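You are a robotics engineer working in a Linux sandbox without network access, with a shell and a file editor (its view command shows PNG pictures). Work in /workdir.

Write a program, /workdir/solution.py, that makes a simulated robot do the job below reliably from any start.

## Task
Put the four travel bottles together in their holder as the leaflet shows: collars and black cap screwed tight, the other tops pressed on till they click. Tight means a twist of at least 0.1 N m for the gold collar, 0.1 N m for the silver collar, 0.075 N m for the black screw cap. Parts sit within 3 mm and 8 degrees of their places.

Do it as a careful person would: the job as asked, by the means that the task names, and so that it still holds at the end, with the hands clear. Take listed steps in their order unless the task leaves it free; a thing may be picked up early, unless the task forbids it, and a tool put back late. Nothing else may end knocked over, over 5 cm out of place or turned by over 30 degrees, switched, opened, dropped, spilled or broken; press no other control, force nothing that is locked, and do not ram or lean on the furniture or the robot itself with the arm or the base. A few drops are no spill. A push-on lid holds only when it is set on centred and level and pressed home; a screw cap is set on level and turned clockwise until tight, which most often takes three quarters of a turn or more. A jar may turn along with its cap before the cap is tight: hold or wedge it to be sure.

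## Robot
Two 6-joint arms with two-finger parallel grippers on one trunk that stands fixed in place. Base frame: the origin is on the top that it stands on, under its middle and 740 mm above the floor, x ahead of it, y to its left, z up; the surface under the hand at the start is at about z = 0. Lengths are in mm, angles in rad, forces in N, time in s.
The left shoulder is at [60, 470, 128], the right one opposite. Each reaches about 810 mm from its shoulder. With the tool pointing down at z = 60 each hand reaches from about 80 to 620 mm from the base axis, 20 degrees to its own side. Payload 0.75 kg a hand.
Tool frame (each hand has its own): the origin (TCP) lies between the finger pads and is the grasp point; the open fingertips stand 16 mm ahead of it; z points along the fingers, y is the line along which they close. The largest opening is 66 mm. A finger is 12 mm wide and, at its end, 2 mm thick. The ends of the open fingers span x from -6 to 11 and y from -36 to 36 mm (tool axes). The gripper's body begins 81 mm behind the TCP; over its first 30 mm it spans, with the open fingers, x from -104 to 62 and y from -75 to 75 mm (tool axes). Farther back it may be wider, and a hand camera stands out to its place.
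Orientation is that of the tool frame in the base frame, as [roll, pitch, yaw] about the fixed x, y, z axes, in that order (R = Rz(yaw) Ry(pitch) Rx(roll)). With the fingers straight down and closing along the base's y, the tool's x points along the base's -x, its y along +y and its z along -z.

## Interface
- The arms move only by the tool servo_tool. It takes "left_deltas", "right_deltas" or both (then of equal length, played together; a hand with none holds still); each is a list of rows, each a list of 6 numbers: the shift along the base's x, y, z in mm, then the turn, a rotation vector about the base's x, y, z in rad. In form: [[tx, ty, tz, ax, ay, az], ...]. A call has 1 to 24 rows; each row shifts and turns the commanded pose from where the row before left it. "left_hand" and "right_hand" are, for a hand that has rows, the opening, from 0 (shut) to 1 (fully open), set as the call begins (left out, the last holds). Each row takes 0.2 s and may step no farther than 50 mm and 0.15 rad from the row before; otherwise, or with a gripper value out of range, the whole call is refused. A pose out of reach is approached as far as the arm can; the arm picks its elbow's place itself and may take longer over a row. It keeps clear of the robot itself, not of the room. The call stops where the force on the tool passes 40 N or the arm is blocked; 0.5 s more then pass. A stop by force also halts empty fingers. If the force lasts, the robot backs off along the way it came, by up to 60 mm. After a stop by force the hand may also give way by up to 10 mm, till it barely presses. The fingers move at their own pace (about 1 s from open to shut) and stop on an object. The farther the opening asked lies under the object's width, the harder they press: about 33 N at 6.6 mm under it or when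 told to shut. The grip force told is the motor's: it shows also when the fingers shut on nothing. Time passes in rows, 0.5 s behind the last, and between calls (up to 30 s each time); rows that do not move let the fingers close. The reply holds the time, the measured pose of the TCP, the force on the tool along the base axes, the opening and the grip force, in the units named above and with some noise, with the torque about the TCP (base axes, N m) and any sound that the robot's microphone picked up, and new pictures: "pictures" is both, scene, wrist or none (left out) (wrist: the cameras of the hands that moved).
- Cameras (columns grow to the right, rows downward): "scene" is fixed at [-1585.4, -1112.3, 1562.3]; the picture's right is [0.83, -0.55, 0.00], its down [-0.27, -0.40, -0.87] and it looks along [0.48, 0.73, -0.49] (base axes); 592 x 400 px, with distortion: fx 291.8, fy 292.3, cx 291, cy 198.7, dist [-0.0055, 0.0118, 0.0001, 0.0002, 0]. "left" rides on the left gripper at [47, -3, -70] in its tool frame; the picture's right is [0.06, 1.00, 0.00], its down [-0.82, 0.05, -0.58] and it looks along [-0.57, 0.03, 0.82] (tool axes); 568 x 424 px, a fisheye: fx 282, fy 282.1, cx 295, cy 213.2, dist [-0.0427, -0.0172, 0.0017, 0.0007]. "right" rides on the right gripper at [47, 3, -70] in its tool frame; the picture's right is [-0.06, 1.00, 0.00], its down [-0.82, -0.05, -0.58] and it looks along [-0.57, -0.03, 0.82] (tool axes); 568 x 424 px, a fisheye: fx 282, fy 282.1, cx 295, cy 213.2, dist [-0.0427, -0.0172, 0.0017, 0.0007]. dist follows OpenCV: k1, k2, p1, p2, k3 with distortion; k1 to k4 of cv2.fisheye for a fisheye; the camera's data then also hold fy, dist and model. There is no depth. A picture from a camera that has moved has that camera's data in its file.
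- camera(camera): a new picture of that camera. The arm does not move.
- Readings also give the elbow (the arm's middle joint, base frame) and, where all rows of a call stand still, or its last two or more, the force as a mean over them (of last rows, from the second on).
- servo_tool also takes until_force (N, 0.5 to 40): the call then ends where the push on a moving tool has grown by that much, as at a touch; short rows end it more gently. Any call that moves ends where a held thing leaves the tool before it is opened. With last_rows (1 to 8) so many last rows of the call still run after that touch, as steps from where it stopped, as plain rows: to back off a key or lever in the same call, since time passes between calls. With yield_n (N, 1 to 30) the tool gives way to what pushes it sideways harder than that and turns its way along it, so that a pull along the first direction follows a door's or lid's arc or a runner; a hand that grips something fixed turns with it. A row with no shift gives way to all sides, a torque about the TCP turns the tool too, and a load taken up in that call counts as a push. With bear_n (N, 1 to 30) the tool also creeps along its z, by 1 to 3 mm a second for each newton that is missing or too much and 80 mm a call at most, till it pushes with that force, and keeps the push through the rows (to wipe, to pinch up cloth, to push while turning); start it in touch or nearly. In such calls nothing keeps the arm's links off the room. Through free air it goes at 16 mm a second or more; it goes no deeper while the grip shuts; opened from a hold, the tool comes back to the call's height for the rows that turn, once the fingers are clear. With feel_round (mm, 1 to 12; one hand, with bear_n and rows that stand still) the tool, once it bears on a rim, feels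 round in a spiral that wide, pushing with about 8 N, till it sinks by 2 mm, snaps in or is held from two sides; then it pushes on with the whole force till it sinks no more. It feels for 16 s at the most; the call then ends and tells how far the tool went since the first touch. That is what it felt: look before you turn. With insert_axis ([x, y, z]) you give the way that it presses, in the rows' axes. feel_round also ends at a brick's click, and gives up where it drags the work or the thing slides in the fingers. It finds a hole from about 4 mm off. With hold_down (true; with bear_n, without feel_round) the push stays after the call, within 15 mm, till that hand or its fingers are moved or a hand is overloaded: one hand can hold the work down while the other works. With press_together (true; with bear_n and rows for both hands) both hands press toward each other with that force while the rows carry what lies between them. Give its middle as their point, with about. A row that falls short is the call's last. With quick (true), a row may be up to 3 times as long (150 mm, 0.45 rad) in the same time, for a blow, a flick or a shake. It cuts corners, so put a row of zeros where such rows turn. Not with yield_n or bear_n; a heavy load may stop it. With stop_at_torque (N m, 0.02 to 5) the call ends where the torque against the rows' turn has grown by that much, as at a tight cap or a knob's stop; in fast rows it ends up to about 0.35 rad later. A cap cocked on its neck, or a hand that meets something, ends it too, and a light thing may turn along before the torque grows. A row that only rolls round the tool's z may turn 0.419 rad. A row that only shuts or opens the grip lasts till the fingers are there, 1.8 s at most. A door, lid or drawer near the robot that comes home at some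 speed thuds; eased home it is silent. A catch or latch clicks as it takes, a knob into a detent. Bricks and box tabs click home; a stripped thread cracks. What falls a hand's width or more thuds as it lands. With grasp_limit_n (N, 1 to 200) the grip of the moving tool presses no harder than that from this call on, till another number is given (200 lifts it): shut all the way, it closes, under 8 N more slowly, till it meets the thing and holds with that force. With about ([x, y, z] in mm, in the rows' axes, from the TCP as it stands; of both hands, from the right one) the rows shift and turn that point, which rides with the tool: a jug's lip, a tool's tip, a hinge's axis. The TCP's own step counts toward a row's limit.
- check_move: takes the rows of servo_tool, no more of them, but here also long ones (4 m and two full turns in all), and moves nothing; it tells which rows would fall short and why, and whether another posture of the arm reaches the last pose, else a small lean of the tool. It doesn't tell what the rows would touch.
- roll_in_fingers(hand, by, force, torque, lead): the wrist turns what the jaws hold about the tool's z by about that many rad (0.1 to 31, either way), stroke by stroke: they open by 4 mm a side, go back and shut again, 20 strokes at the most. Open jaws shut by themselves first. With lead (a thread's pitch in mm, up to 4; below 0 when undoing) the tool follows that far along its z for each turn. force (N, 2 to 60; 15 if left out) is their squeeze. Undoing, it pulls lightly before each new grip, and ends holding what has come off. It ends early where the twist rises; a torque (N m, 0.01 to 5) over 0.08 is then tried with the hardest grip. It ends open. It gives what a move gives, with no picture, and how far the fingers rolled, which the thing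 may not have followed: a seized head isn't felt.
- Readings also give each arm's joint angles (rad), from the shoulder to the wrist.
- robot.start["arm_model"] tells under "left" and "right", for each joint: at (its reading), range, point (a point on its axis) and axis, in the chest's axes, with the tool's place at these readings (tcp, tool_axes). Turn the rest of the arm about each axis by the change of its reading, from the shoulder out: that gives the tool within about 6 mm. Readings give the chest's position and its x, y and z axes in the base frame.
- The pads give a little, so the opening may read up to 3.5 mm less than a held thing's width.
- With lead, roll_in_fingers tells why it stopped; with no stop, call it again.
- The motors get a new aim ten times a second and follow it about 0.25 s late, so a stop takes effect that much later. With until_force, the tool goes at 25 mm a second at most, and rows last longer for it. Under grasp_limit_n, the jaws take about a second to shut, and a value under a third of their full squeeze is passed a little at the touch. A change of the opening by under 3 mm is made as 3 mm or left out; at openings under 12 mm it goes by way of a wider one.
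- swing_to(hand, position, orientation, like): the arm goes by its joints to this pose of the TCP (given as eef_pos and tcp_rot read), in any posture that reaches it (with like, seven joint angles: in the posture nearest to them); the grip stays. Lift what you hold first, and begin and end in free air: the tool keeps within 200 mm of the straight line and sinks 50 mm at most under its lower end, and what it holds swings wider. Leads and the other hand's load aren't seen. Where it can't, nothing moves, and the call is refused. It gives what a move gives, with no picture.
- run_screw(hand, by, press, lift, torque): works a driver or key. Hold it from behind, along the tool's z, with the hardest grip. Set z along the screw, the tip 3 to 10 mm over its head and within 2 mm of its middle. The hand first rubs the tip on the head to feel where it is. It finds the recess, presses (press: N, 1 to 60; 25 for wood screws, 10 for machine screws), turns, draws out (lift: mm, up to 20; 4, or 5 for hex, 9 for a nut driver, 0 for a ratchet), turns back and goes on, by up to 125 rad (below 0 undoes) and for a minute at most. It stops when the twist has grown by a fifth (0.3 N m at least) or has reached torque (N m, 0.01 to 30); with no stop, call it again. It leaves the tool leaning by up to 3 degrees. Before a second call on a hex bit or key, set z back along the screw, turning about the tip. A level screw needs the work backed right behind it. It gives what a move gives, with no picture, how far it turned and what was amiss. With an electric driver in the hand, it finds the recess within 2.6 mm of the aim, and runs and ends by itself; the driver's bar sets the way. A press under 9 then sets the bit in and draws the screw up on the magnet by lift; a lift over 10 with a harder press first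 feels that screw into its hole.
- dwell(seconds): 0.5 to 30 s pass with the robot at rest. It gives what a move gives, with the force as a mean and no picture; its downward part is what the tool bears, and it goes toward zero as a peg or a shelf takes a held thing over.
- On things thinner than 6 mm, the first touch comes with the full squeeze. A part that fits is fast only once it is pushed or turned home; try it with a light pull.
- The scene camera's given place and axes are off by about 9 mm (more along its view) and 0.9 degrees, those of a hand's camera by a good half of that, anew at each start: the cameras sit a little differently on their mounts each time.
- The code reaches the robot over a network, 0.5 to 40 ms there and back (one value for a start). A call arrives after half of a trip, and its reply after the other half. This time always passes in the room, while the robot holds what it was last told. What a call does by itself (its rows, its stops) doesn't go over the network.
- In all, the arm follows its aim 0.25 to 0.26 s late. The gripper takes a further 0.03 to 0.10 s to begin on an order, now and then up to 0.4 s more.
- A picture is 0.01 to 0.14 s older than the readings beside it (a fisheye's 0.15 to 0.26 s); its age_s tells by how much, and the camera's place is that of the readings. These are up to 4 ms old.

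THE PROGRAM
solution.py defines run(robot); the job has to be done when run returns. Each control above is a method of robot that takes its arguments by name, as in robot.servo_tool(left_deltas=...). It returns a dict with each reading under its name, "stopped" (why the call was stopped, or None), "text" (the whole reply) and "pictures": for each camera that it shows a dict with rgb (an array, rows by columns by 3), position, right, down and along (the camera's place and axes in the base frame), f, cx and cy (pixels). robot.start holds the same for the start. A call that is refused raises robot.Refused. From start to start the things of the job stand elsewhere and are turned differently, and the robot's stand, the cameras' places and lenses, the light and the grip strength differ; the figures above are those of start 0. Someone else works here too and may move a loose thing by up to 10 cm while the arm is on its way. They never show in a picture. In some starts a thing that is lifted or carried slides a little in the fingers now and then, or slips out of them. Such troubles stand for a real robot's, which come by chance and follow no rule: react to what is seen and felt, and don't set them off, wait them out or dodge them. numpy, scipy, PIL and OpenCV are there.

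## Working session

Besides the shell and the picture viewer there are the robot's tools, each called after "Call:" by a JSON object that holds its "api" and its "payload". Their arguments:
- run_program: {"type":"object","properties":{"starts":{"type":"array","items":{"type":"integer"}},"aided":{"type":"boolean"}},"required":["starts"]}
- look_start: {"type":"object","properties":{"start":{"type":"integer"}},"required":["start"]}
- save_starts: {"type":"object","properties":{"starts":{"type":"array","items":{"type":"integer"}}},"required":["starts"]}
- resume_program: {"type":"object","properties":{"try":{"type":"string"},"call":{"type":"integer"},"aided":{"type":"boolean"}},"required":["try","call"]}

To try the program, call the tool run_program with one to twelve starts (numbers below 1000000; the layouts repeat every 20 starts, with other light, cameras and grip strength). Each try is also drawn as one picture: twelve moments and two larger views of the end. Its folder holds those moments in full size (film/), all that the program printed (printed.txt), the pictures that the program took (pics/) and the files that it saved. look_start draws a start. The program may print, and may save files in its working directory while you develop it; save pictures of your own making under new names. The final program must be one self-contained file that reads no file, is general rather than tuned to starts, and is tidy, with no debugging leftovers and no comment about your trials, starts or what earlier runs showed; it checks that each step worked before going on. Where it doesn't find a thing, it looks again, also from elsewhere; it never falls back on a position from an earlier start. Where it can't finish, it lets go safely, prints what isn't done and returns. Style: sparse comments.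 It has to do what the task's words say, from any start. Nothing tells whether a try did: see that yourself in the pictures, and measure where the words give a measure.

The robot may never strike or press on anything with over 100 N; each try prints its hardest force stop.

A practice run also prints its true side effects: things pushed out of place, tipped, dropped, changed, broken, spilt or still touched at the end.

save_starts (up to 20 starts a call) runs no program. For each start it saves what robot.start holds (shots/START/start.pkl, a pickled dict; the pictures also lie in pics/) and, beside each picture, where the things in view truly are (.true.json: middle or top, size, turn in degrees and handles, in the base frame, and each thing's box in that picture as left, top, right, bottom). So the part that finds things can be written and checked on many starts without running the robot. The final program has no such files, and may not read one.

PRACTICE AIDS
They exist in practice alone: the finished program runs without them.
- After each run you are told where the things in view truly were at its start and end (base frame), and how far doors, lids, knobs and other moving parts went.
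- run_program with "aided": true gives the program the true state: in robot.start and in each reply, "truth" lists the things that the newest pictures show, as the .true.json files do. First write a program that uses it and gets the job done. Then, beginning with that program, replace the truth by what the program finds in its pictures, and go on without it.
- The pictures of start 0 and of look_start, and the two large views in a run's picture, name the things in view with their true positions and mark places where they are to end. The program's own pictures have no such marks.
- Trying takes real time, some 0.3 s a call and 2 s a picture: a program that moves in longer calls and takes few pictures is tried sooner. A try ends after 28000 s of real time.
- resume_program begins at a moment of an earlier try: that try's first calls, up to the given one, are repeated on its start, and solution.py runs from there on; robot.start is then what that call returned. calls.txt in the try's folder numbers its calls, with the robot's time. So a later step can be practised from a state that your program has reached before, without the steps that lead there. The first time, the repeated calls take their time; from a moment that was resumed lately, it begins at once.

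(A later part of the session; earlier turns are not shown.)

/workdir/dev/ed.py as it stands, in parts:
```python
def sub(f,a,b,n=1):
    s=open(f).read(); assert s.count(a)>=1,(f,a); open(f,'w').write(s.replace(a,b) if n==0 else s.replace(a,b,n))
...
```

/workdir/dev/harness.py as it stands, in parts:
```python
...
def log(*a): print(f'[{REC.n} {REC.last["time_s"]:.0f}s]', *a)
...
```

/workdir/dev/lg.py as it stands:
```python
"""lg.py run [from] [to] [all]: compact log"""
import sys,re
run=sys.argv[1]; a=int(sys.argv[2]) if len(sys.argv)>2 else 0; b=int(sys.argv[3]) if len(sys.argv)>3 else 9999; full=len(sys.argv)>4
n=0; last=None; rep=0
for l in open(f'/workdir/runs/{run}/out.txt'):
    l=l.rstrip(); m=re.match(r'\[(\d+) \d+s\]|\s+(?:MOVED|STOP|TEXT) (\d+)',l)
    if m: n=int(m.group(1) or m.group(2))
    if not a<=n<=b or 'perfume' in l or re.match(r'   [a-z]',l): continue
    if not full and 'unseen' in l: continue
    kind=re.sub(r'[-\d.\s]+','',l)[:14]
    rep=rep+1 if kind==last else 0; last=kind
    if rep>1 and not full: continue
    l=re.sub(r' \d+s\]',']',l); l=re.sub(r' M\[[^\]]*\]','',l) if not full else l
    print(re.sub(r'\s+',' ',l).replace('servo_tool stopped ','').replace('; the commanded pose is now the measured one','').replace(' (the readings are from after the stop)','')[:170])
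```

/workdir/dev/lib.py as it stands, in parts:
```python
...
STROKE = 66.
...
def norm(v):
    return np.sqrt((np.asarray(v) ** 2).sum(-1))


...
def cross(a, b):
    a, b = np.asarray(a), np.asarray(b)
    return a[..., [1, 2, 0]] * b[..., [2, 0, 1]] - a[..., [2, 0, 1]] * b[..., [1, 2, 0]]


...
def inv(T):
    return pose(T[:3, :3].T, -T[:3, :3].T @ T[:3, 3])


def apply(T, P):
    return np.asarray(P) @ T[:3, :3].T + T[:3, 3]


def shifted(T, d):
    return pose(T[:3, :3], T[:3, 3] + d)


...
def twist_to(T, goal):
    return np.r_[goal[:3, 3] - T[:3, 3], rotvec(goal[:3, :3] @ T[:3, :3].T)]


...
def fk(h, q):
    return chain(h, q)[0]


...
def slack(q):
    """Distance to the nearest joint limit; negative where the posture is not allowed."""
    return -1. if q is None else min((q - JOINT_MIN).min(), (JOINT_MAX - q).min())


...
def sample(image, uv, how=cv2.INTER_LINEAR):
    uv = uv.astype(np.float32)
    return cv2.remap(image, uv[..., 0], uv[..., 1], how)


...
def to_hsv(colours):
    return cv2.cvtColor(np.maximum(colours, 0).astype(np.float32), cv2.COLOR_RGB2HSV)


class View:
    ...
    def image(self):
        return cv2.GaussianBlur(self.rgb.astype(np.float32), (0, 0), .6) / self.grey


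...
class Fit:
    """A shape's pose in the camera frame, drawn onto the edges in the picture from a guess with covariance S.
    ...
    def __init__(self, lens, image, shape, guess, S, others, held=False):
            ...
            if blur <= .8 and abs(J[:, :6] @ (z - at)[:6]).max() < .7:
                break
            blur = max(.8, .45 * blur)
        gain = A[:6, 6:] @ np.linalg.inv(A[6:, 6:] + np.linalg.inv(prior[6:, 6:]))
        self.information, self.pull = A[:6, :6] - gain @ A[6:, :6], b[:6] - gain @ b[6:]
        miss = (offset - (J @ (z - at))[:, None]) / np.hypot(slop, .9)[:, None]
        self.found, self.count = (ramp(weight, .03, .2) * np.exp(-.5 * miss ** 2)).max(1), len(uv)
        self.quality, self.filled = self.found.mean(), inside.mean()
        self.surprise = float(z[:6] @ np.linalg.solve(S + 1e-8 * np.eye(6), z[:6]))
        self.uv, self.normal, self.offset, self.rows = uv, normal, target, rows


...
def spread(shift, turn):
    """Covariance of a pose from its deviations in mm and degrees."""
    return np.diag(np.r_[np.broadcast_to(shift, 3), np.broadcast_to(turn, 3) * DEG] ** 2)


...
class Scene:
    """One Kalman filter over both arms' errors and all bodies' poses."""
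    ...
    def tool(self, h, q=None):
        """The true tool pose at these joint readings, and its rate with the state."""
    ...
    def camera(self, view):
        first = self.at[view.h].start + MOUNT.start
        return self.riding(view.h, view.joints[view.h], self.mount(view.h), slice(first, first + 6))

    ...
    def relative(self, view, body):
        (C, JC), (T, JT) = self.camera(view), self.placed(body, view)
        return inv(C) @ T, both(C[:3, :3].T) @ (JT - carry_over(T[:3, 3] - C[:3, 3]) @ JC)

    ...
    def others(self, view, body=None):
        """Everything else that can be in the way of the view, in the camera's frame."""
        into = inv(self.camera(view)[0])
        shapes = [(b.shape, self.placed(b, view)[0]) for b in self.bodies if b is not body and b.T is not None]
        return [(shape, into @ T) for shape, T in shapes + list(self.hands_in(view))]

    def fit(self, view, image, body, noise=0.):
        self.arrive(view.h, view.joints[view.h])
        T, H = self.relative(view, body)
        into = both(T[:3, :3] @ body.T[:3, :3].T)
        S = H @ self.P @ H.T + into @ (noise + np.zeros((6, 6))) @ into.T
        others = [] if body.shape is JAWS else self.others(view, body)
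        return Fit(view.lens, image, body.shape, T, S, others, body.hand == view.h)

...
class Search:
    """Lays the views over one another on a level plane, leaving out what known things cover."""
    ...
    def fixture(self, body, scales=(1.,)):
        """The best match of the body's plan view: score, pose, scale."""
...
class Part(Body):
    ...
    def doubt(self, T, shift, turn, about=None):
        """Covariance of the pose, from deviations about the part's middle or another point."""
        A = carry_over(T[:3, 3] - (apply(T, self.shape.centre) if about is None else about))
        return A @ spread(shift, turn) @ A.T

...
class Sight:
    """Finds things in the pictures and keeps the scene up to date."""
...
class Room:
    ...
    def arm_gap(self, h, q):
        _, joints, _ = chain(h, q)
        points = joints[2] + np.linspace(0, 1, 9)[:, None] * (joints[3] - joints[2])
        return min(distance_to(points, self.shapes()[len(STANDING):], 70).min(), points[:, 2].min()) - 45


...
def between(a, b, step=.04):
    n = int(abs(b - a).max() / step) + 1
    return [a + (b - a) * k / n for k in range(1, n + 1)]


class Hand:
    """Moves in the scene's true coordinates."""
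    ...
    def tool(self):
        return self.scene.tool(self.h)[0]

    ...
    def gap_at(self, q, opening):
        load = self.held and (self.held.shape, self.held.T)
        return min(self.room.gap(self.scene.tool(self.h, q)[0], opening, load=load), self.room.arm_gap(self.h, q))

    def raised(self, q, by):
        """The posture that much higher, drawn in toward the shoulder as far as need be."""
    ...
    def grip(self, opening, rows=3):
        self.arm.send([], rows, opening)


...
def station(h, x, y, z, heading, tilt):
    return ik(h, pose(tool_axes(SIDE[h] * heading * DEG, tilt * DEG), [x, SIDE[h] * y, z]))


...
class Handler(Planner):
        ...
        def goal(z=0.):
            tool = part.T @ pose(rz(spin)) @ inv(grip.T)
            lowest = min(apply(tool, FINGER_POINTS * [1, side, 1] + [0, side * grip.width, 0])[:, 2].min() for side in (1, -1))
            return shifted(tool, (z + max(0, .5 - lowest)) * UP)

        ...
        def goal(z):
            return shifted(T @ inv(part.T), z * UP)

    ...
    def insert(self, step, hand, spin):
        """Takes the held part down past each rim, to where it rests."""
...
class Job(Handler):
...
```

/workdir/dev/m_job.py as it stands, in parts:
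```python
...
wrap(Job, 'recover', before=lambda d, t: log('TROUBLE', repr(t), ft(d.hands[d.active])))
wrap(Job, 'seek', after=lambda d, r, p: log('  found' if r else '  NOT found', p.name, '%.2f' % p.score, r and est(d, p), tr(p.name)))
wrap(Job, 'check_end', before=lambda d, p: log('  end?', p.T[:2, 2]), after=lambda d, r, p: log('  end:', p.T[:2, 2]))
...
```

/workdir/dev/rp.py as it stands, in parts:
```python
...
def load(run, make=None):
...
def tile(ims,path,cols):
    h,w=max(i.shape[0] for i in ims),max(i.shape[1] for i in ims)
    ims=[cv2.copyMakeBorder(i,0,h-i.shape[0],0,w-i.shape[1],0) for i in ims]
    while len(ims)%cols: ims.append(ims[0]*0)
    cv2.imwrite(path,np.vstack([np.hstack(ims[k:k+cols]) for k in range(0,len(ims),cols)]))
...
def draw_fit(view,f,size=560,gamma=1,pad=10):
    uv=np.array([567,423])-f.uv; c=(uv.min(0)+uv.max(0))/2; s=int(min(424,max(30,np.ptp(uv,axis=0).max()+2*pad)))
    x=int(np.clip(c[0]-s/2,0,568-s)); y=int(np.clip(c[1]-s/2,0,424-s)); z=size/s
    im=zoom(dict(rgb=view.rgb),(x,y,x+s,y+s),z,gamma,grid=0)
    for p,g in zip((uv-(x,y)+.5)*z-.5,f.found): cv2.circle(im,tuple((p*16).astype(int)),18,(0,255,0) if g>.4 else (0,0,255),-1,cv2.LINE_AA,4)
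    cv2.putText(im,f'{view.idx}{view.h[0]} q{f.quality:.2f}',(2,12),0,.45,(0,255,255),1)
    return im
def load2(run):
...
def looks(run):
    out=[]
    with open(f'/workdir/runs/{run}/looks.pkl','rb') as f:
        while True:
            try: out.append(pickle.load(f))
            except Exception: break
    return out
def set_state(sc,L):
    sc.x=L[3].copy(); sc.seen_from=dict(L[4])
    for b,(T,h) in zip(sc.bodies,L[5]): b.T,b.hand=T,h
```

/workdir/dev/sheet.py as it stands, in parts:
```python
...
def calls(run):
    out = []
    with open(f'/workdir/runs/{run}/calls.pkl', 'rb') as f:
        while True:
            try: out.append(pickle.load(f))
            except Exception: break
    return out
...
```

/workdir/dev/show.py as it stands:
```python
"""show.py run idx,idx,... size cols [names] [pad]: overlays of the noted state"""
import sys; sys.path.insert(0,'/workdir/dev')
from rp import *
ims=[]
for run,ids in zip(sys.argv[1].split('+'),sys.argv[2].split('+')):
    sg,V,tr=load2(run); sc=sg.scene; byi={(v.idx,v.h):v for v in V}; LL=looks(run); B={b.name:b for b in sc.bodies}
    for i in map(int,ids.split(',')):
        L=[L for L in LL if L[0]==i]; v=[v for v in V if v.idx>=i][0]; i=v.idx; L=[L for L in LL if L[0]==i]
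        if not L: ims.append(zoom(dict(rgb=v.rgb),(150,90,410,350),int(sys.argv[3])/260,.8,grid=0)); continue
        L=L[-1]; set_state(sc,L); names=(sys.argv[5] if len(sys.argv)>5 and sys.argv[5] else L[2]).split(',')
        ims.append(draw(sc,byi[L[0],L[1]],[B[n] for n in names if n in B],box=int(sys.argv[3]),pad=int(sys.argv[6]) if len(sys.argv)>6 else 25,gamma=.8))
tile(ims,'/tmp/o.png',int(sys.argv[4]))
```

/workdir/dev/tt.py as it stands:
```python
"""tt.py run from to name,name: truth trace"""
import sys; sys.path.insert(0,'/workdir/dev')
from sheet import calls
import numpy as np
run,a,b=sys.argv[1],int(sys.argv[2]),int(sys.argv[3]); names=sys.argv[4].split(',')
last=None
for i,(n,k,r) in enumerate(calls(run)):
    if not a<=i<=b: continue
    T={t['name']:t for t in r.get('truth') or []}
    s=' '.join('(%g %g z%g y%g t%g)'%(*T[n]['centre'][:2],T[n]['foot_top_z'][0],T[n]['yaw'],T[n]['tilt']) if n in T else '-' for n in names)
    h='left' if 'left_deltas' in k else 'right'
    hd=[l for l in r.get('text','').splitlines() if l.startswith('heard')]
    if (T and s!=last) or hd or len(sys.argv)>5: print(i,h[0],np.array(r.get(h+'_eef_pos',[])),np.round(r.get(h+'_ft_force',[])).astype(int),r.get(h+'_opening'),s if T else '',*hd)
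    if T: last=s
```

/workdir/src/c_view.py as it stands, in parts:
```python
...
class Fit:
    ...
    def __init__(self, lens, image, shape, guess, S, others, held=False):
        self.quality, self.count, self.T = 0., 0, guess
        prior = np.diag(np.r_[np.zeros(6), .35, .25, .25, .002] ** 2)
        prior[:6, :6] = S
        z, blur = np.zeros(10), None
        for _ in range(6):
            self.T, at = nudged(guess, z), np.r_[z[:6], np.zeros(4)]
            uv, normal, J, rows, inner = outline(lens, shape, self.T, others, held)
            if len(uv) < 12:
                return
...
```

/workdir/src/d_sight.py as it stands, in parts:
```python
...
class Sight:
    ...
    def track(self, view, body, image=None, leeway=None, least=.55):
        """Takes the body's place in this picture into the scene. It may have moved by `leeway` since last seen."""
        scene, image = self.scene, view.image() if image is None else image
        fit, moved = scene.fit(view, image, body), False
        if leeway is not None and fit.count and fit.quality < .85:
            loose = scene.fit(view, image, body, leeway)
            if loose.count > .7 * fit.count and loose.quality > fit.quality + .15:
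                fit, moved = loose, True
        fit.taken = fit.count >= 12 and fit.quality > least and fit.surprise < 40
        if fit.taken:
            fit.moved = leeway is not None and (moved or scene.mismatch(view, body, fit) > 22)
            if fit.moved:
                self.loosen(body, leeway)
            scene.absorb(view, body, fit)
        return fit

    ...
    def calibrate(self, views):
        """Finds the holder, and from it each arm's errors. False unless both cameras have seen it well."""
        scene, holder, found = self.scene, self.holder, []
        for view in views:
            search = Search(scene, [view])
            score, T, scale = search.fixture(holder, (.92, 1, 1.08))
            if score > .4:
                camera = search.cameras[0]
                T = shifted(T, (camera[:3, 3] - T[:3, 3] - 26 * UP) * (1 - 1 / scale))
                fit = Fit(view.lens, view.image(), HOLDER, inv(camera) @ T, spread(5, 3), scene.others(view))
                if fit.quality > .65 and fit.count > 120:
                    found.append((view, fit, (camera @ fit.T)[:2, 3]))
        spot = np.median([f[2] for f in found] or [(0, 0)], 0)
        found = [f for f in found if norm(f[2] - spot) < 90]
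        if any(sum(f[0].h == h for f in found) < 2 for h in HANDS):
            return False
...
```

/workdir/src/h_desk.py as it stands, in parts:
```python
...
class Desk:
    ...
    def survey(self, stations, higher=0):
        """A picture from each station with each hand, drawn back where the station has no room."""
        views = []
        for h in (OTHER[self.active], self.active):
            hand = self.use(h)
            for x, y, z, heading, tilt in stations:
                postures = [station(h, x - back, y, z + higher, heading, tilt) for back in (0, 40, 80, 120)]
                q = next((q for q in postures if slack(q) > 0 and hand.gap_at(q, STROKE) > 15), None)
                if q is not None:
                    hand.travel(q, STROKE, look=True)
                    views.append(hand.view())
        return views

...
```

```bash
cd /workdir && python dev/lg.py 020_start40 335 365 all | head -14; python dev/lg.py 020_start40 540 570 all | head -20; echo; python dev/lg.py 020_start58 70 100 all | head; grep -B3 -A3 STOP runs/020_start5[58]/out.txt | cut -c1-190
```

```text
[345] stroke True 50 9.9rad med 0.15 max 0.21 [0.15 0.11 0.13 0.32 0.32] F[-8 16 -5] M[-0.13 0.02 -0.08] op 23.1 34N
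[347] TROUBLE Trouble('out of reach') F[-3 6 -1] M[0.06 0.12 0.03] op 42.0 0N
[348] end? [-0.7 -0.71]
[350] end: [-0.7 -0.71]
[350] black screw cap take right -110 [350 -186 z11 tilt90] (347 -191 z0 yaw-135 tilt90)
[353] unseen ['roller ball'] ['(290 -113 z74 yaw119 tilt0)']
[357] in hand off [-0.6 -0. 3.9] 1deg [180 21 z33 tilt89] (178 16 z19 yaw179 tilt90)
[363] set down [177 22 z11 tilt90] (175 18 z-4 yaw179 tilt90)
[363] black screw cap take left 60 [177 22 z11 tilt90] (175 18 z-4 yaw179 tilt90)
[365] unseen ['roller bottle', 'roller ball'] ['(290 -113 z8 yaw-90 tilt0)', '(290 -113 z74 yaw119 tilt0)']
 TEXT 543 heard: snap
[543] press True F[ 0 -3 24] M[ 0.04 -0.11 0.02] op 5.5 0N
[545] unseen ['pipette'] ['(290 -56 z18 yaw-100 tilt0)']
[545] left FAST [-0. 0.1 0.6] (290 -56 z81 yaw152 tilt0) (290 -56 z8 yaw90 tilt0)
[545] end? [-0.93 0.37]
[546] end: [ 0.93 -0.37]
[546] blue cap take right 52 [408 -420 z17 tilt90] (403 -427 z-5 yaw68 tilt90)
[548] unseen ['blue cap'] ['(403 -427 z-5 yaw68 tilt90)']
[549] unseen ['blue cap'] ['(403 -427 z-5 yaw68 tilt90)']
[549] TROUBLE Lost('not where it was') F[-2 1 2] M[0.06 0.11 0.03] op 51.9 0N
[551] found blue cap 0.85 [406 -422 z17 tilt90] (403 -427 z-5 yaw68 tilt90)
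[551] end? [-0.93 0.37]
[552] end: [ 0.93 -0.37]
[552] blue cap take right 52 [408 -421 z17 tilt90] (403 -427 z-5 yaw68 tilt90)
[554] unseen ['blue cap'] ['(403 -427 z-5 yaw68 tilt90)']
[555] unseen ['blue cap'] ['(403 -427 z-5 yaw68 tilt90)']
[555] TROUBLE Lost('not where it was') F[3 2 3] M[-0.14 0.15 -0.02] op 51.9 0N
[557] found blue cap 0.85 [406 -423 z17 tilt90] (403 -427 z-5 yaw68 tilt90)
[557] end? [ 0.93 -0.37]
[558] end: [ 0.93 -0.37]

[75] left [-0.1 -0.2 -0. ] (190 -63 z8 yaw90 tilt0) None
[75] dabber bottle take left 15 [54 148 z-0 tilt0] (57 147 z0 yaw131 tilt0)
[81] TROUBLE Trouble('no clear way') F[ 0 0 -6] M[-0.07 0.01 -0.07] op 14.5 33N
[88] set down [181 202 z-0 tilt0] (183 199 z0 yaw-135 tilt0)
[88] dabber bottle take left 15 [181 202 z-0 tilt0] (183 199 z0 yaw-135 tilt0)
runs/020_start55/out.txt-[522 837s] red bulb click [287 -4 z82 tilt0] (291 -5 z82 yaw-147 tilt0)
runs/020_start55/out.txt-[523 842s]     unseen ['pipette'] ['(290 -5 z18 yaw-54 tilt0)']
runs/020_start55/out.txt-[524 843s]     unseen ['pipette'] ['(290 -5 z18 yaw-54 tilt0)']
runs/020_start55/out.txt:   STOP 531 servo_tool stopped in row 4 (left hand): the force on the tool passed its limit at 40 N (the readings are from after the stop); the commanded pose is now
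runs/020_start55/out.txt-[531 852s]   press False F[-2  3  0] M[-0.04 -0.14  0.  ] op 7.6 2N
runs/020_start55/out.txt-[533 855s]     unseen ['pipette'] ['(290 -5 z18 yaw-54 tilt0)']
runs/020_start55/out.txt-[533 855s]   left  [0.1 0.1 1.7] (290 -5 z82 yaw-160 tilt0) (290 -5 z8 yaw180 tilt0)
--
runs/020_start58/out.txt-   MOVED 534 perfume box [570.0, -440.0, 63.0] [570.0, -518.0, 63.0] -89.0 -92.0 0
runs/020_start58/out.txt-   MOVED 535 perfume box [570.0, -518.0, 63.0] [570.0, -440.0, 63.0] -92.0 -89.0 0
runs/020_start58/out.txt-   MOVED 535 perfume box [570.0, -440.0, 63.0] [570.0, -518.0, 63.0] -89.0 -92.0 0
runs/020_start58/out.txt:   STOP 535 servo_tool stopped in row 3 (left hand): the force on the tool passed its limit at 40 N (the readings are from after the stop); the commanded pose is now
runs/020_start58/out.txt-[535 873s]   press False F[-2  3  1] M[-0.08 -0.13  0.02] op 7.2 2N
runs/020_start58/out.txt-   MOVED 536 perfume box [570.0, -518.0, 63.0] [570.0, -440.0, 63.0] -92.0 -89.0 0
runs/020_start58/out.txt-   MOVED 536 perfume box [570.0, -440.0, 63.0] [570.0, -518.0, 63.0] -89.0 -92.0 0
```

```bash
cd /workdir && rm -f /tmp/o.png && python dev/show.py 020_start40 544,546,547,548,549,551,553,554 330 4 "blue cap" 30
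```

```text
(no output)
```

View /tmp/o.png

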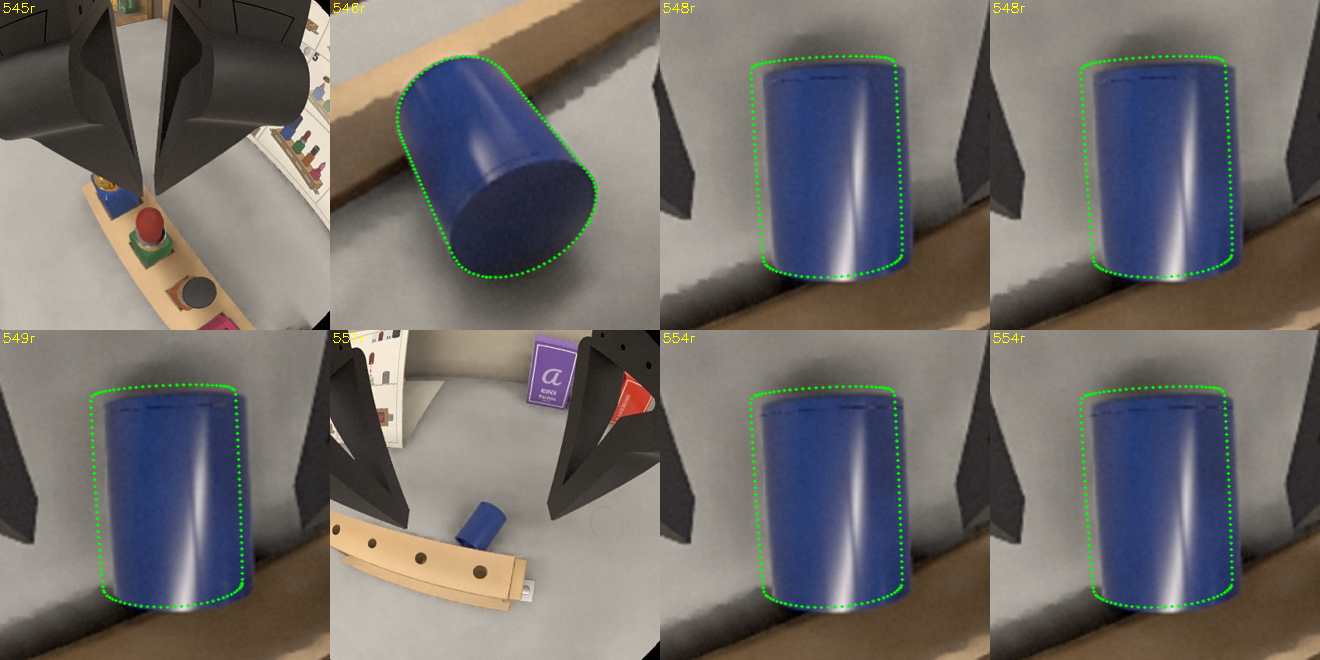

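```bash
cd /workdir && cat > /tmp/g.py <<'E'
import sys; sys.path.insert(0,'/workdir/dev')
from rp import *
run,n=sys.argv[1],sys.argv[2]; sg,V,tr=load2(run); sc=sg.scene; LL=looks(run); ims=[]
for i in map(int,sys.argv[3].split(',')):
    L=[L for L in LL if L[0]==i][-1]; set_state(sc,L); v=[v for v in V if v.idx==i][0]; p=sg.parts[n]
    sc.P*=.01; f=sc.fit(v,v.image(),p,p.doubt(p.T,(2,2,.2),(0,0,3))); print(i,'q %.2f'%f.quality,f.count,'filled %.2f'%f.filled,v.grey); ims.append(draw_fit(v,f,440,.8))
    hsv=to_hsv(v.image())
    for k in np.linspace(0,f.count-1,6).astype(int):
        line=sample(hsv,(f.uv[k]+np.arange(-10,3,2)[:,None]*f.normal[k])[None])[0]; print('  found %.1f'%f.found[k],' '.join('%3.0f/%.2f/%.2f'%tuple(x) for x in line))
tile(ims,'/tmp/o.png',3)
E
rm -f /tmp/o.png; python /tmp/g.py 020_start40 'blue cap' 548,549
```

```text
548 q 0.92 122 filled 0.97 [135. 128. 119.]
  found 1.0 229/0.59/0.84 229/0.58/0.84 229/0.57/0.86 230/0.57/0.86 231/0.52/0.84 256/0.34/0.43  26/0.45/0.32
  found 0.9 229/0.64/0.80 228/0.63/0.78 228/0.60/0.75 229/0.53/0.73 232/0.40/0.76 229/0.19/0.87 210/0.05/0.86
  found 1.0 226/0.75/0.67 227/0.74/0.65 230/0.69/0.63 232/0.64/0.56 241/0.46/0.49 142/0.22/0.41  29/0.46/0.44
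  found 1.0 229/0.61/0.60 229/0.60/0.59 230/0.55/0.61 230/0.51/0.59 231/0.38/0.65 229/0.17/0.79 215/0.04/0.85
  found 0.8 227/0.71/0.79 228/0.76/0.66 227/0.75/0.71 227/0.73/0.77 227/0.66/0.65 227/0.36/0.47 246/0.05/0.46
  found 1.0 230/0.54/0.70 231/0.49/0.66 231/0.42/0.71 232/0.39/0.70 232/0.30/0.70 223/0.11/0.78 193/0.02/0.84
549 q 0.92 122 filled 0.94 [126. 120. 111.]
  found 1.0 230/0.59/0.84 229/0.56/0.86 230/0.54/0.86 230/0.55/0.86 230/0.49/0.79 262/0.25/0.40  28/0.50/0.41
  found 1.0 229/0.65/0.76 228/0.63/0.73 229/0.58/0.71 230/0.51/0.69 231/0.39/0.72 232/0.16/0.85 214/0.04/0.85
  found 1.0 228/0.73/0.67 228/0.72/0.65 228/0.70/0.59 232/0.64/0.49 250/0.44/0.41 202/0.26/0.40  28/0.47/0.46
  found 0.9 229/0.61/0.58 230/0.59/0.57 231/0.55/0.57 230/0.49/0.58 230/0.34/0.64 232/0.13/0.78 219/0.03/0.79
  found 1.0 227/0.74/0.72 226/0.77/0.64 227/0.75/0.71 227/0.74/0.72 228/0.64/0.60 229/0.32/0.48 288/0.04/0.43
  found 1.0 232/0.52/0.69 233/0.49/0.63 231/0.46/0.62 232/0.40/0.65 236/0.26/0.69 233/0.08/0.79 231/0.01/0.81
```

View /tmp/o.png

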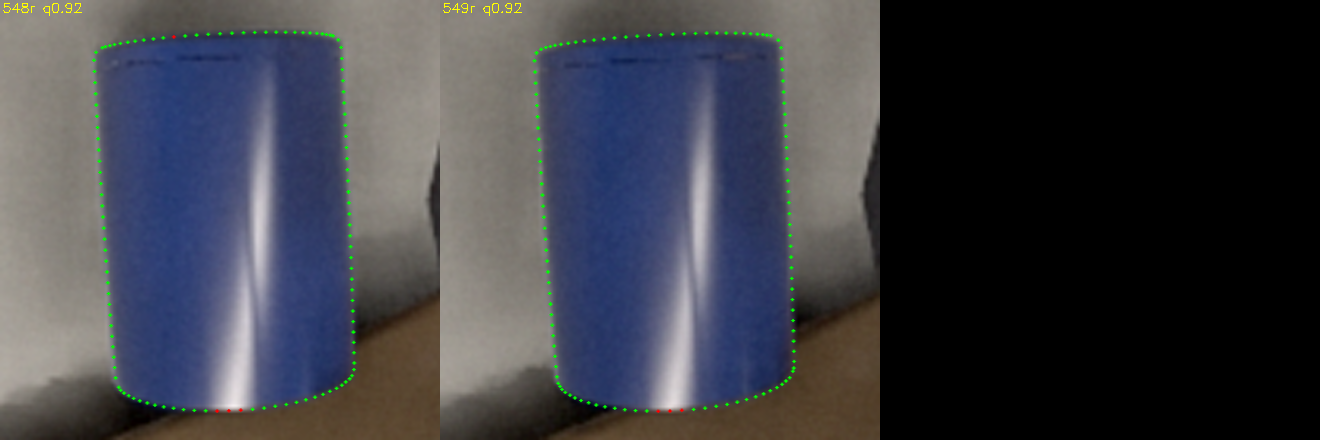

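```bash
cd /workdir && ls runs/020_start40; cp dev/lib.py /tmp/lib_020.py; cat > dev/replay.py <<'E'
"""replay(run, libfile, stop): runs the job on the recorded replies; returns at call `stop`"""
import sys, pickle, importlib.util, numpy as np
np.set_printoptions(precision=2,suppress=True,linewidth=200)
class Done(BaseException): pass
class Tape:
    Refused = type('Refused', (Exception,), {})
    def __init__(s, run, stop):
        s.f = open(f'/workdir/runs/{run}/calls.pkl', 'rb'); s.start = pickle.load(s.f)[2]; s.n = 0; s.stop = stop; s.off = None
    def __getattr__(s, name):
        def call(**k):
            if s.n >= s.stop: raise Done
            try: n, kk, r = pickle.load(s.f)
            except EOFError: raise Done
            s.n += 1
            if s.off is None and (n != name or set(k) != set(kk) or any(np.shape(k[x]) != np.shape(kk[x]) or abs(np.array(k[x]) - kk[x]).max() > .05 for x in k if 'deltas' in x)):
                s.off = s.n; print('diverged at', s.n)
            return r
        return call
def module(path):
    spec = importlib.util.spec_from_file_location('L', path); L = importlib.util.module_from_spec(spec); sys.modules['L'] = L; spec.loader.exec_module(L); return L
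def replay(L, run, stop, hook=None):
    tape = Tape(run, stop); jobs = []; init = L.Job.__init__
    def keep(s, r): init(s, r); jobs.append(s)
    L.Job.__init__ = keep
    if hook: hook(tape)
    try: L.run(tape)
    except Done: pass
    L.Job.__init__ = init
    return jobs[0]
E
cat > /tmp/h.py <<'E'
import sys; sys.path.insert(0,'/workdir/dev')
from replay import *
L=module('/tmp/lib_020.py')
def hook(tape):
    f=L.Sight.track
    def g(s,view,body,*a,**k):
        T0=s.scene.relative(view,body)[0]; r=f(s,view,body,*a,**k)
        if tape.n>544: print(tape.n,body.name,'q %.2f'%r.quality,r.count,'surprise %.0f'%getattr(r,'surprise',-1),r.taken,L.twist_to(T0,r.T)*[1,1,1,57,57,57])
        return r
    L.Sight.track=g
replay(L,'020_start40',549,hook)
E
OMP_NUM_THREADS=1 python /tmp/h.py
```

```text
calls.pkl
calls.txt
ctl.txt
film
film.png
looks.pkl
out.txt
pics
printed.txt
solution.py
545 holder q 0.94 158 surprise 1 True [-0.7   0.11 -0.16 -0.02 -0.08 -0.04]
545 dropper bottle q 0.93 30 surprise 0 True [-0.08 -0.13 -0.04 -0.   -0.27  0.34]
545 silver collar q 0.72 39 surprise 1 True [ 0.04  0.28  0.26  0.01  0.   -0.11]
545 pipette q 0.00 0 surprise -1 False [0. 0. 0. 0. 0. 0.]
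545 red bulb q 0.94 42 surprise 1 True [ 0.07  0.41 -0.44  0.16 -0.08 -0.11]
546 jaws q 0.88 187 surprise 0 True [ 0.    0.    0.01  0.    0.   -0.  ]
546 rack q 0.83 161 surprise 11 True [ 1.27 -0.44 -0.58  0.03 -0.18  0.24]
546 blue cap q 0.75 134 surprise 3 True [-2.37  0.51  0.53  0.01  0.4  -0.24]
546 jaws q 0.89 187 surprise 0 True [ 0.    0.    0.01  0.    0.   -0.  ]
546 rack q 0.82 161 surprise 2 True [ 0.03 -0.06 -0.09 -0.05 -0.12  0.04]
546 blue cap q 0.74 134 surprise 1 True [ 0.02  0.03 -0.15 -0.01  0.06 -0.03]
548 rack q 0.86 119 surprise 8 True [-0.13  1.12 -1.18 -0.3   0.13  0.16]
548 blue cap q 0.90 121 surprise 72 False [-2.13 -1.11  1.05  0.06 -0.    0.1 ]
548 blue cap q 0.90 121 surprise 72 False [-2.13 -1.11  1.05  0.06 -0.    0.1 ]
549 rack q 0.89 120 surprise 1 True [-0.35 -0.14  0.12  0.02 -0.02 -0.  ]
549 blue cap q 0.90 122 surprise 89 False [-2.34 -1.09  1.   -0.01  0.04  0.09]
549 blue cap q 0.90 122 surprise 89 False [-2.34 -1.09  1.   -0.01  0.04  0.09]
```

```bash
cd /workdir && cat > /tmp/h.py <<'E'
import sys; sys.path.insert(0,'/workdir/dev')
from replay import *
L=module('/tmp/lib_020.py')
for run in ('020_start41','020_start59'):
  V=[]
  f=L.Hand.view
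  def g(s): v=f(s); V.append(v); return v
  L.Hand.view=g; job=replay(L,run,11); L.Hand.view=f
  print([round(job.hands['right'].gap_at(L.station('right',*s),66),1) for s in L.NEAR+L.FAR])
  for v in V:
    search=L.Search(job.scene,[v]); score,T,scale=search.fixture(job.sight.holder,(.92,1,1.08)); camera=search.cameras[0]
    T=L.shifted(T,(camera[:3,3]-T[:3,3]-26*L.UP)*(1-1/scale)); fit=L.Fit(v.lens,v.image(),L.HOLDER,L.inv(camera)@T,L.spread(5,3),job.scene.others(v))
    print(v.h,'%.2f'%score,T[:2,3],scale,'q %.2f'%fit.quality,fit.count)
E
OMP_NUM_THREADS=1 python /tmp/h.py
```

```text
[np.float64(20.0), np.float64(20.0), np.float64(8.2), np.float64(20.0), np.float64(20.0), np.float64(20.0), np.float64(20.0), np.float64(20.0)]
right 0.24 [ 340.67 -178.21] 0.92 q 0.27 253
right 0.54 [279.  81.] 1 q 0.97 217
right 0.33 [ 339.58 -213.23] 0.92 q 0.32 240
right 0.09 [287.56  42.75] 0.92 q 0.22 193
left 0.68 [273.  81.] 1 q 0.94 234
left 0.29 [282.  90.] 1 q 0.97 245
left 0.47 [273.  72.] 1 q 0.96 179
left 0.47 [261.  60.] 1 q 0.96 250
[np.float64(20.0), np.float64(20.0), np.float64(8.2), np.float64(20.0), np.float64(20.0), np.float64(20.0), np.float64(20.0), np.float64(20.0)]
right 0.50 [228.  24.] 1 q 0.81 235
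right 0.48 [225.  18.] 1 q 0.94 252
right 0.29 [ 345.99 -219.69] 0.92 q 0.38 235
right 0.24 [ 291.23 -291.85] 1.08 q 0.33 222
left 0.31 [240.  12.] 1 q 0.90 234
left 0.08 [521.93 -65.01] 0.92 q 0.08 217
left 0.19 [251.48  56.56] 0.92 q 0.36 158
left 0.09 [207.85  25.14] 1.08 q 0.42 171
```

```bash
cd /workdir && python - <<'E'
import sys,re; sys.path.insert(0,'dev')
from ed import *
sub('src/d_sight.py',"""        if leeway is not None and fit.count and fit.quality < .85:
            loose = scene.fit(view, image, body, leeway)
            if loose.count > .7 * fit.count and loose.quality > fit.quality + .15:""","""        if leeway is not None and fit.count and (fit.quality < .85 or fit.surprise > 22):
            loose = scene.fit(view, image, body, leeway)
            if loose.count > .7 * fit.count and loose.quality > fit.quality + (.15 if fit.surprise < 40 else -.05):""")
sub('src/d_sight.py',"(fit.quality < .85 or fit.surprise > 22)","(fit.quality < .85 or fit.surprise > 40)")
sub('src/c_view.py',"self.quality, self.count, self.T = 0., 0, guess","self.quality, self.count, self.surprise, self.T = 0., 0, 0., guess")
sub('src/d_sight.py',"            if score > .4:\n                camera","            if score > .2:\n                camera")
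sub('src/h_desk.py',"hand.gap_at(q, STROKE) > 15), None)","hand.gap_at(q, STROKE) > 5), None)")
sub('dev/m_job.py',"after=lambda d, r, p: log('  found'","after=lambda d, r, p, *a: log('  found'")
E
cat > /tmp/h.py <<'E'
import sys; sys.path.insert(0,'/workdir/dev')
from replay import *
L=module('/tmp/lib_020.py')
f=L.Hand.route
def g(s,goal,opening):
    try: return f(s,goal,opening)
    except L.Trouble:
        print('ROUTE',s.h,s.arm.q,goal,L.fk(s.h,s.arm.q)[:3,3],L.fk(s.h,goal)[:3,3],s.gap_at(s.arm.q,opening),s.gap_at(goal,opening))
        for z in (0,110,160,210,270,330):
            a,b=(s.raised(q,max(0,z-L.fk(s.h,q)[2,3])) for q in (s.arm.q,goal))
            print(z,L.fk(s.h,a)[:3,3],L.fk(s.h,b)[:3,3],[int(s.gap_at(q,opening)) for q in L.between(a,b,.15)],[int(s.room.arm_gap(s.h,q)) for q in L.between(a,b,.15)])
        raise
L.Hand.route=g
f2=L.Hand.line_to
def g2(s,goal):
    try: return f2(s,goal)
    except L.Trouble: print('LINE',s.h,s.arm.q,L.slack(s.arm.q),s.tool[:3,3],goal[:3,3]); raise
L.Hand.line_to=g2
replay(L,'020_start58',82); replay(L,'020_start40',348)
E
OMP_NUM_THREADS=1 python /tmp/h.py; python dev/tt.py 020_start55 524 545 'red bulb,dropper bottle' all | cut -c1-150; python dev/lg.py 020_start58 520 560 | head
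```

```text
ROUTE left [ 1.48 -0.13  2.23  0.23  0.84 -0.8 ] [ 1.36  0.74  0.86 -0.    1.26  0.08] [ 56.4  146.97  89.31] [ 185.56 -118.36  104.73] 18.48809809660306 17.999988829339067
0 [ 56.4  146.97  89.31] [ 185.56 -118.36  104.73] [-5, -30, -20, -17, -18, -2, 10, 1, 13, 17] [25, 25, 25, 25, 25, 25, 25, 25, 25, 25]
110 [ 56.4  146.97 110.  ] [ 185.56 -118.36  110.  ] [-7, -31, -10, -21, -9, 6, 4, 11, 20] [25, 25, 25, 25, 25, 25, 25, 25, 25]
160 [ 56.4  146.97 160.  ] [ 185.56 -118.36  160.  ] [-5, -31, -19, -18, -17, -1, 11, 19, 20, 20] [25, 25, 25, 25, 25, 25, 25, 25, 25, 25]
210 [ 56.4  146.97 210.  ] [180.35 -93.91 210.  ] [-4, -28, -15, -15, -12, 2, 12, 20, 20] [25, 25, 25, 25, 25, 25, 25, 25, 25]
270 [ 56.4  146.97 270.  ] [175.13 -69.46 270.  ] [-1, -23, -18, -6, -15, 0, 10, 17, 20] [25, 25, 25, 25, 25, 25, 25, 25, 25]
330 [ 56.4  146.97 330.  ] [160.52  -1.01 330.  ] [-3, -11, 5, 5, 20] [25, 25, 25, 25, 25]
LINE left [ 1.15  0.95  0.45  0.07  1.77 -1.17] 0.09200000000000003 [285.1  -55.7   98.52] [285.1  -55.7  133.52]
524 l [288.4  -6.8 141.1] [  9 -18   4] 6.9 (291 -5 z82 y-147 t0) (290 -5 z8 y180 t0)
525 l [288.4  -8.1 139. ] [ 1 -1  3] 6.9 (291 -5 z82 y-147 t0) (290 -5 z8 y180 t0)
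526 l [288.4  -8.5 133.1] [ 2 -4  6] 6.9 (291 -5 z82 y-147 t0) (290 -5 z8 y180 t0)
527 l [289.5  -6.6 132.2] [-1  0 11] 7.1 (291 -4 z81 y-147 t4) (290 -5 z8 y180 t0)
528 l [290.1  -5.2 131.4] [  4 -10  20] 7.3 (291 -3 z80 y-147 t7) (290 -4 z8 y180 t0)
529 l [290.1  -5.4 131.2] [ 4 -9 26] 7.3 (291 -4 z80 y-147 t7) (290 -4 z8 y180 t0)
530 l [290.   -5.3 131. ] [-2  0 27] 7.3 (291 -3 z80 y-147 t7) (291 -4 z8 y180 t0)
531 l [289.3  -5.6 132.4] [-2  3  0] 7.6 (291 -4 z81 y-147 t7) (290 -4 z8 y180 t0)
532 l [289.2  -5.6 132.4] [-2  3  1] 7.6 (291 -4 z81 y-147 t6) (291 -4 z8 y180 t0)
533 l [289.2  -5.3 163.7] [-8 16 -6] 6.9 (290 -5 z82 y-160 t0) (290 -5 z8 y180 t0)
534 l [289.4  -8.9 163.6] [-1  2  2] 6.9 (290 -5 z82 y-160 t0) (290 -5 z8 y180 t0)
535 l [287.7  -7.9 140.5] [  8 -17   2] 6.9 (290 -5 z82 y-160 t0) (290 -5 z8 y180 t0)
536 l [288.2  -8.5 139.1] [  7 -16   2] 6.9 (290 -5 z82 y-160 t0) (290 -5 z8 y180 t0)
537 l [289.4  -8.5 133.6] [  9 -18   3] 6.9 (290 -5 z82 y-160 t0) (290 -5 z8 y180 t0)
538 l [288.7  -6.6 132.7] [ 1 -2 11] 6.9 (290 -4 z82 y-160 t3) (290 -4 z8 y180 t0)
539 l [288.6  -5.4 131.8] [  5 -11  20] 6.9 (290 -3 z81 y-160 t4) (290 -4 z8 y180 t1) heard: snap
540 l [288.2  -4.8 132.4] [  6 -15   3] 6.9 (290 -2 z81 y-160 t4) (290 -4 z8 y180 t2)
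541 l [288.2  -3.7 169.3] [-9 16 -6] 6.9 (291 -6 z81 y-160 t0) (290 -5 z8 y180 t0)
542 l [248.7 480.  262.4] [ 6 -2  4] 65.9 (291 -6 z81 y-160 t0) (290 -5 z8 y180 t0)
543 r [ 332.9 -525.8   48.7] [1 0 3] 65.9 (291 -6 z81 y-160 t0) (290 -5 z8 y180 t0)
544 r [ 306.1 -496.1   48.3] [1 3 0] 51.9 (291 -6 z81 y-160 t0) (290 -5 z8 y180 t0)
545 r [ 305.5 -496.7   47.9] [ 6  0 -1] 51.9 (291 -6 z81 y-160 t0) (290 -5 z8 y180 t0)
[523] press False F[ 3 -3 4] op 16.3 33N
[526] left [-0.1 -0. 2.4] (190 -4 z82 yaw2 tilt0) (190 -5 z8 yaw180 tilt0)
[526] red bulb click [188 -2 z83 tilt1] (190 -4 z82 yaw2 tilt0)
 STOP 535 in row 3 (left hand): the force on the tool passed its limit at 40 N
[535] press False F[-2 3 1] op 7.2 2N
[537] left [-0. -0.1 2.3] (190 -4 z82 yaw1 tilt0) (190 -4 z8 yaw180 tilt0)
[537] red bulb click [188 -2 z83 tilt0] (190 -4 z82 yaw1 tilt0)
 TEXT 546 heard: snap
[546] press True F[ 2 -10 27] op 6.8 0N
[548] left FAST [ 0.1 -0.1 0.7] (190 -4 z81 yaw1 tilt0) (190 -5 z8 yaw-180 tilt0)
```

```bash
cd /workdir && cat > /tmp/s.py <<'E'
"""in-hand slides from the truth: change of the held part's offset from the hand between consecutive pictures"""
import sys,pickle,glob,re; sys.path.insert(0,'/workdir/dev')
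import numpy as np
from scipy.spatial.transform import Rotation as R
for d in sorted(sum([glob.glob(f'/workdir/runs/{a}*') for a in sys.argv[1:]],[])):
    out=[]; last={}; i=-1
    with open(d+'/calls.pkl','rb') as f:
        while True:
            try: n,k,r=pickle.load(f); i+=1
            except Exception: break
            if 'time_s' not in r: continue
            h='left' if 'left_deltas' in k else 'right'
            if r[h+'_finger_force']<15: last={}; continue
            for t in r.get('truth') or []:
                p=R.from_euler('xyz',r[h+'_tcp_rot']).inv().apply(np.array(t['centre'])-r[h+'_eef_pos'])
                if np.linalg.norm(p)<60 and t['foot_top_z'][0]>45 and 'bottle leaf' not in t['name']:
                    if t['name'] in last and np.linalg.norm(p-last[t['name']][1])>3 and abs(r[h+'_eef_pos'][2]-last[t['name']][2])<0 : pass
                    last[t['name']]=(i,p,r[h+'_eef_pos'][2])
            if r.get('stopped'): out.append((i,r['stopped'][:60]))
    print(d[14:],out)
E
python dev/tt.py 020_start55 86 105 'spray pump' all | cut -c1-120; grep -h "in hand off" runs/016_*/out.txt runs/020_*/out.txt | sed -E 's/.*off \[ *([-0-9.]+) +([-0-9.]+) +([-0-9.]+) *\] ([0-9]+)deg.*/\1 \2 \3 \4/' | awk '{ if ($4>=6 || $3>5 || $3<-5 || $1>4 || $1<-4) print }' | sort -u | tr '\n' ';'
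```

```text
86 r [ 287.4 -119.7   67.1] [2 2 2] 14.5 (350 -253 z8 y-90 t0)
87 r [ 287.5 -119.6   67.1] [-1 -1 -1] 34.4 (350 -253 z8 y-90 t0)
88 r [ 287.7 -119.1  101.2] [ 0  0 -5] 34.4 (350 -253 z8 y-90 t0)
89 r [ 345.9 -253.8  119.5] [-1  2  4] 30.4 (350 -253 z8 y-90 t0)
90 r [ 346.3 -253.   110.8] [1 2 4] 30.4 (350 -253 z8 y-90 t0)
91 r [ 348.1 -253.4   91.7] [ 1 -1  4] 30.4 (350 -253 z8 y-90 t0)
92 r [ 348.1 -252.8   94. ] [ 0  1 -7] 30.4 (350 -253 z8 y-90 t0)
93 r [ 348.2 -252.7   94.9] [0 2 0] 10.5 (350 -253 z8 y-90 t0)
94 r [ 345.4 -252.1  166.2] [ 1 -1 -6] 10.5 (348 -253 z79 y-90 t0)
95 r [285.4  58.3 184. ] [ -5 -16  -5] 10.5 (289 58 z98 y-75 t1)
96 r [284.6  55.9 170.8] [ 8 18  3] 10.5 (288 56 z85 y-75 t1)
97 r [284.9  55.8 172.3] [ 8 18  3] 10.5 (288 56 z87 y-75 t0)
98 r [283.8  55.8 172.7] [ 2  8 -2] 10.5 (287 56 z87 y-75 t0)
99 r [284.7  56.7 177.4] [ 0  0 -5] 10.5 (288 57 z92 y-75 t0)
100 r [284.4  55.5 171.5] [ 5 12  3] 10.5 (287 56 z86 y-75 t0)
101 r [285.1  56.3 177.7] [ 2  5 -2] 10.5 (288 57 z92 y-75 t0)
102 r [285.   56.3 177.6] [-1 -4 -1] 10.5 (288 57 z92 y-75 t0)
103 r [284.8  56.3 163.6] [ 7 16  2] 10.5 (288 57 z78 y-75 t0)
104 r [285.4  55.2 122.6] [0 1 4] 10.5 (288 56 z37 y-75 t0)
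105 r [284.4  55.6 121.3] [ 6 16  1] 10.5 (287 56 z36 y-75 t1)
-0.4 -0. -1.2 6;-0.4 -0.5 5.4 1;-0.8 -0.6 6.3 1;-0.9 -0.6 6.4 1;-3.7 -0.1 5.1 3;-3.8 -0.1 5.3 3;-3.8 -0.1 5.4 3;0.5 -0.1 -1. 11;
```

```bash
cd /workdir && cat > /tmp/h.py <<'E'
import sys; sys.path.insert(0,'/workdir/dev')
from replay import *
L=module('/tmp/lib_020.py')
f=L.Hand.settle; g0=L.Hand.grip; pih=L.Scene.put_in_hand; ob=L.Job.observe
def hook(tape):
  st={}
  def p(s,b,h,n):
    pih(s,b,h,n); st['n']=b.name; st['T']=b.T.copy(); st['i']=tape.n
  def o(d,view,*focus):
    r=ob(d,view,*focus)
    if focus and focus[-1].hand and st.get('n')==focus[-1].name:
        q=focus[-1]; P=lambda T:L.apply(T,[0,0,d.grip.at])
        a,b=P(st['T'])-P(d.grip.T),P(q.T)-P(st['T'])
        if max(L.norm(a),L.norm(b))>2.2: print(st['i'],q.name.ljust(16),'at closing',a.round(1),' seen then',b.round(1),'%.0fdeg'%np.degrees(L.norm(L.cross(st['T'][:3,2],q.T[:3,2]))),r[-1])
        st['n']=None
    return r
  L.Scene.put_in_hand=p; L.Job.observe=o
for run in sys.argv[1:]: print(run); replay(L,run,999,hook)
E
(OMP_NUM_THREADS=1 python /tmp/h.py 020_start53 020_start55 020_start40 > /tmp/a0.txt 2>&1 & OMP_NUM_THREADS=1 python /tmp/h.py 020_start56 020_start58 020_start50 > /tmp/a1.txt 2>&1; wait); cat /tmp/a0.txt /tmp/a1.txt
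```

```text
020_start53
125 roller ball      at closing [-2.9 -0.5  3.9]  seen then [-0.1  0.5  0.2] 0deg True
170 gold collar      at closing [-0.1  1.8 -1.6]  seen then [-0.1 -1.9  0.4] 1deg True
525 blue cap         at closing [-3.1 -0.7  3. ]  seen then [0.9 0.8 0.9] 1deg True
020_start55
93 spray pump       at closing [ 1.  -0.7  0.7]  seen then [-1.5  0.3  4.7] 1deg True
134 roller ball      at closing [ 1.3 -2.6  1.2]  seen then [-0.9  2.5 -0.1] 0deg True
159 glass stopper    at closing [1.  0.2 2. ]  seen then [-0.5 -0.4  0.7] 1deg True
394 black screw cap  at closing [-0.3 -6.6 -0.4]  seen then [0.2 6.6 0.1] 0deg True
481 spray head       at closing [-1.   0.2 -2.2]  seen then [-0.  -0.2 -0.1] 0deg True
020_start40
45 dropper bottle   at closing [-0.7  1.8 -1.6]  seen then [ 0.2 -1.8  0.5] 1deg True
132 roller ball      at closing [1.1 1.7 1.4]  seen then [-0.2 -1.6  0. ] 1deg True
355 black screw cap  at closing [-0.8 -1.1  3.7]  seen then [0.2 1.  0.2] 1deg True
Stopped (not where it was). Not in place: blue cap
020_start56
505 blue cap         at closing [-2.7  0.9  3.9]  seen then [ 0.5 -1.   0.9] 0deg True
020_start58
80 dabber bottle    at closing [-1.7  0.6 -1.5]  seen then [ 0.2 -0.5  0. ] 0deg True
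515 red bulb         at closing [0.1 1.6 2. ]  seen then [-0.8 -1.5 -0.4] 1deg True
556 blue cap         at closing [-0.  -0.4  3. ]  seen then [-0.2  0.3 -0.5] 0deg True
020_start50
155 roller ball      at closing [-2.   1.7  3.1]  seen then [ 0.1 -1.7  0.2] 0deg True
181 glass stopper    at closing [-1.   0.2 -2. ]  seen then [-0.4 -0.3  0.8] 0deg True
520 blue cap         at closing [-1.9 -1.1  2.2]  seen then [-0.5  1.2  0.5] 1deg True
```

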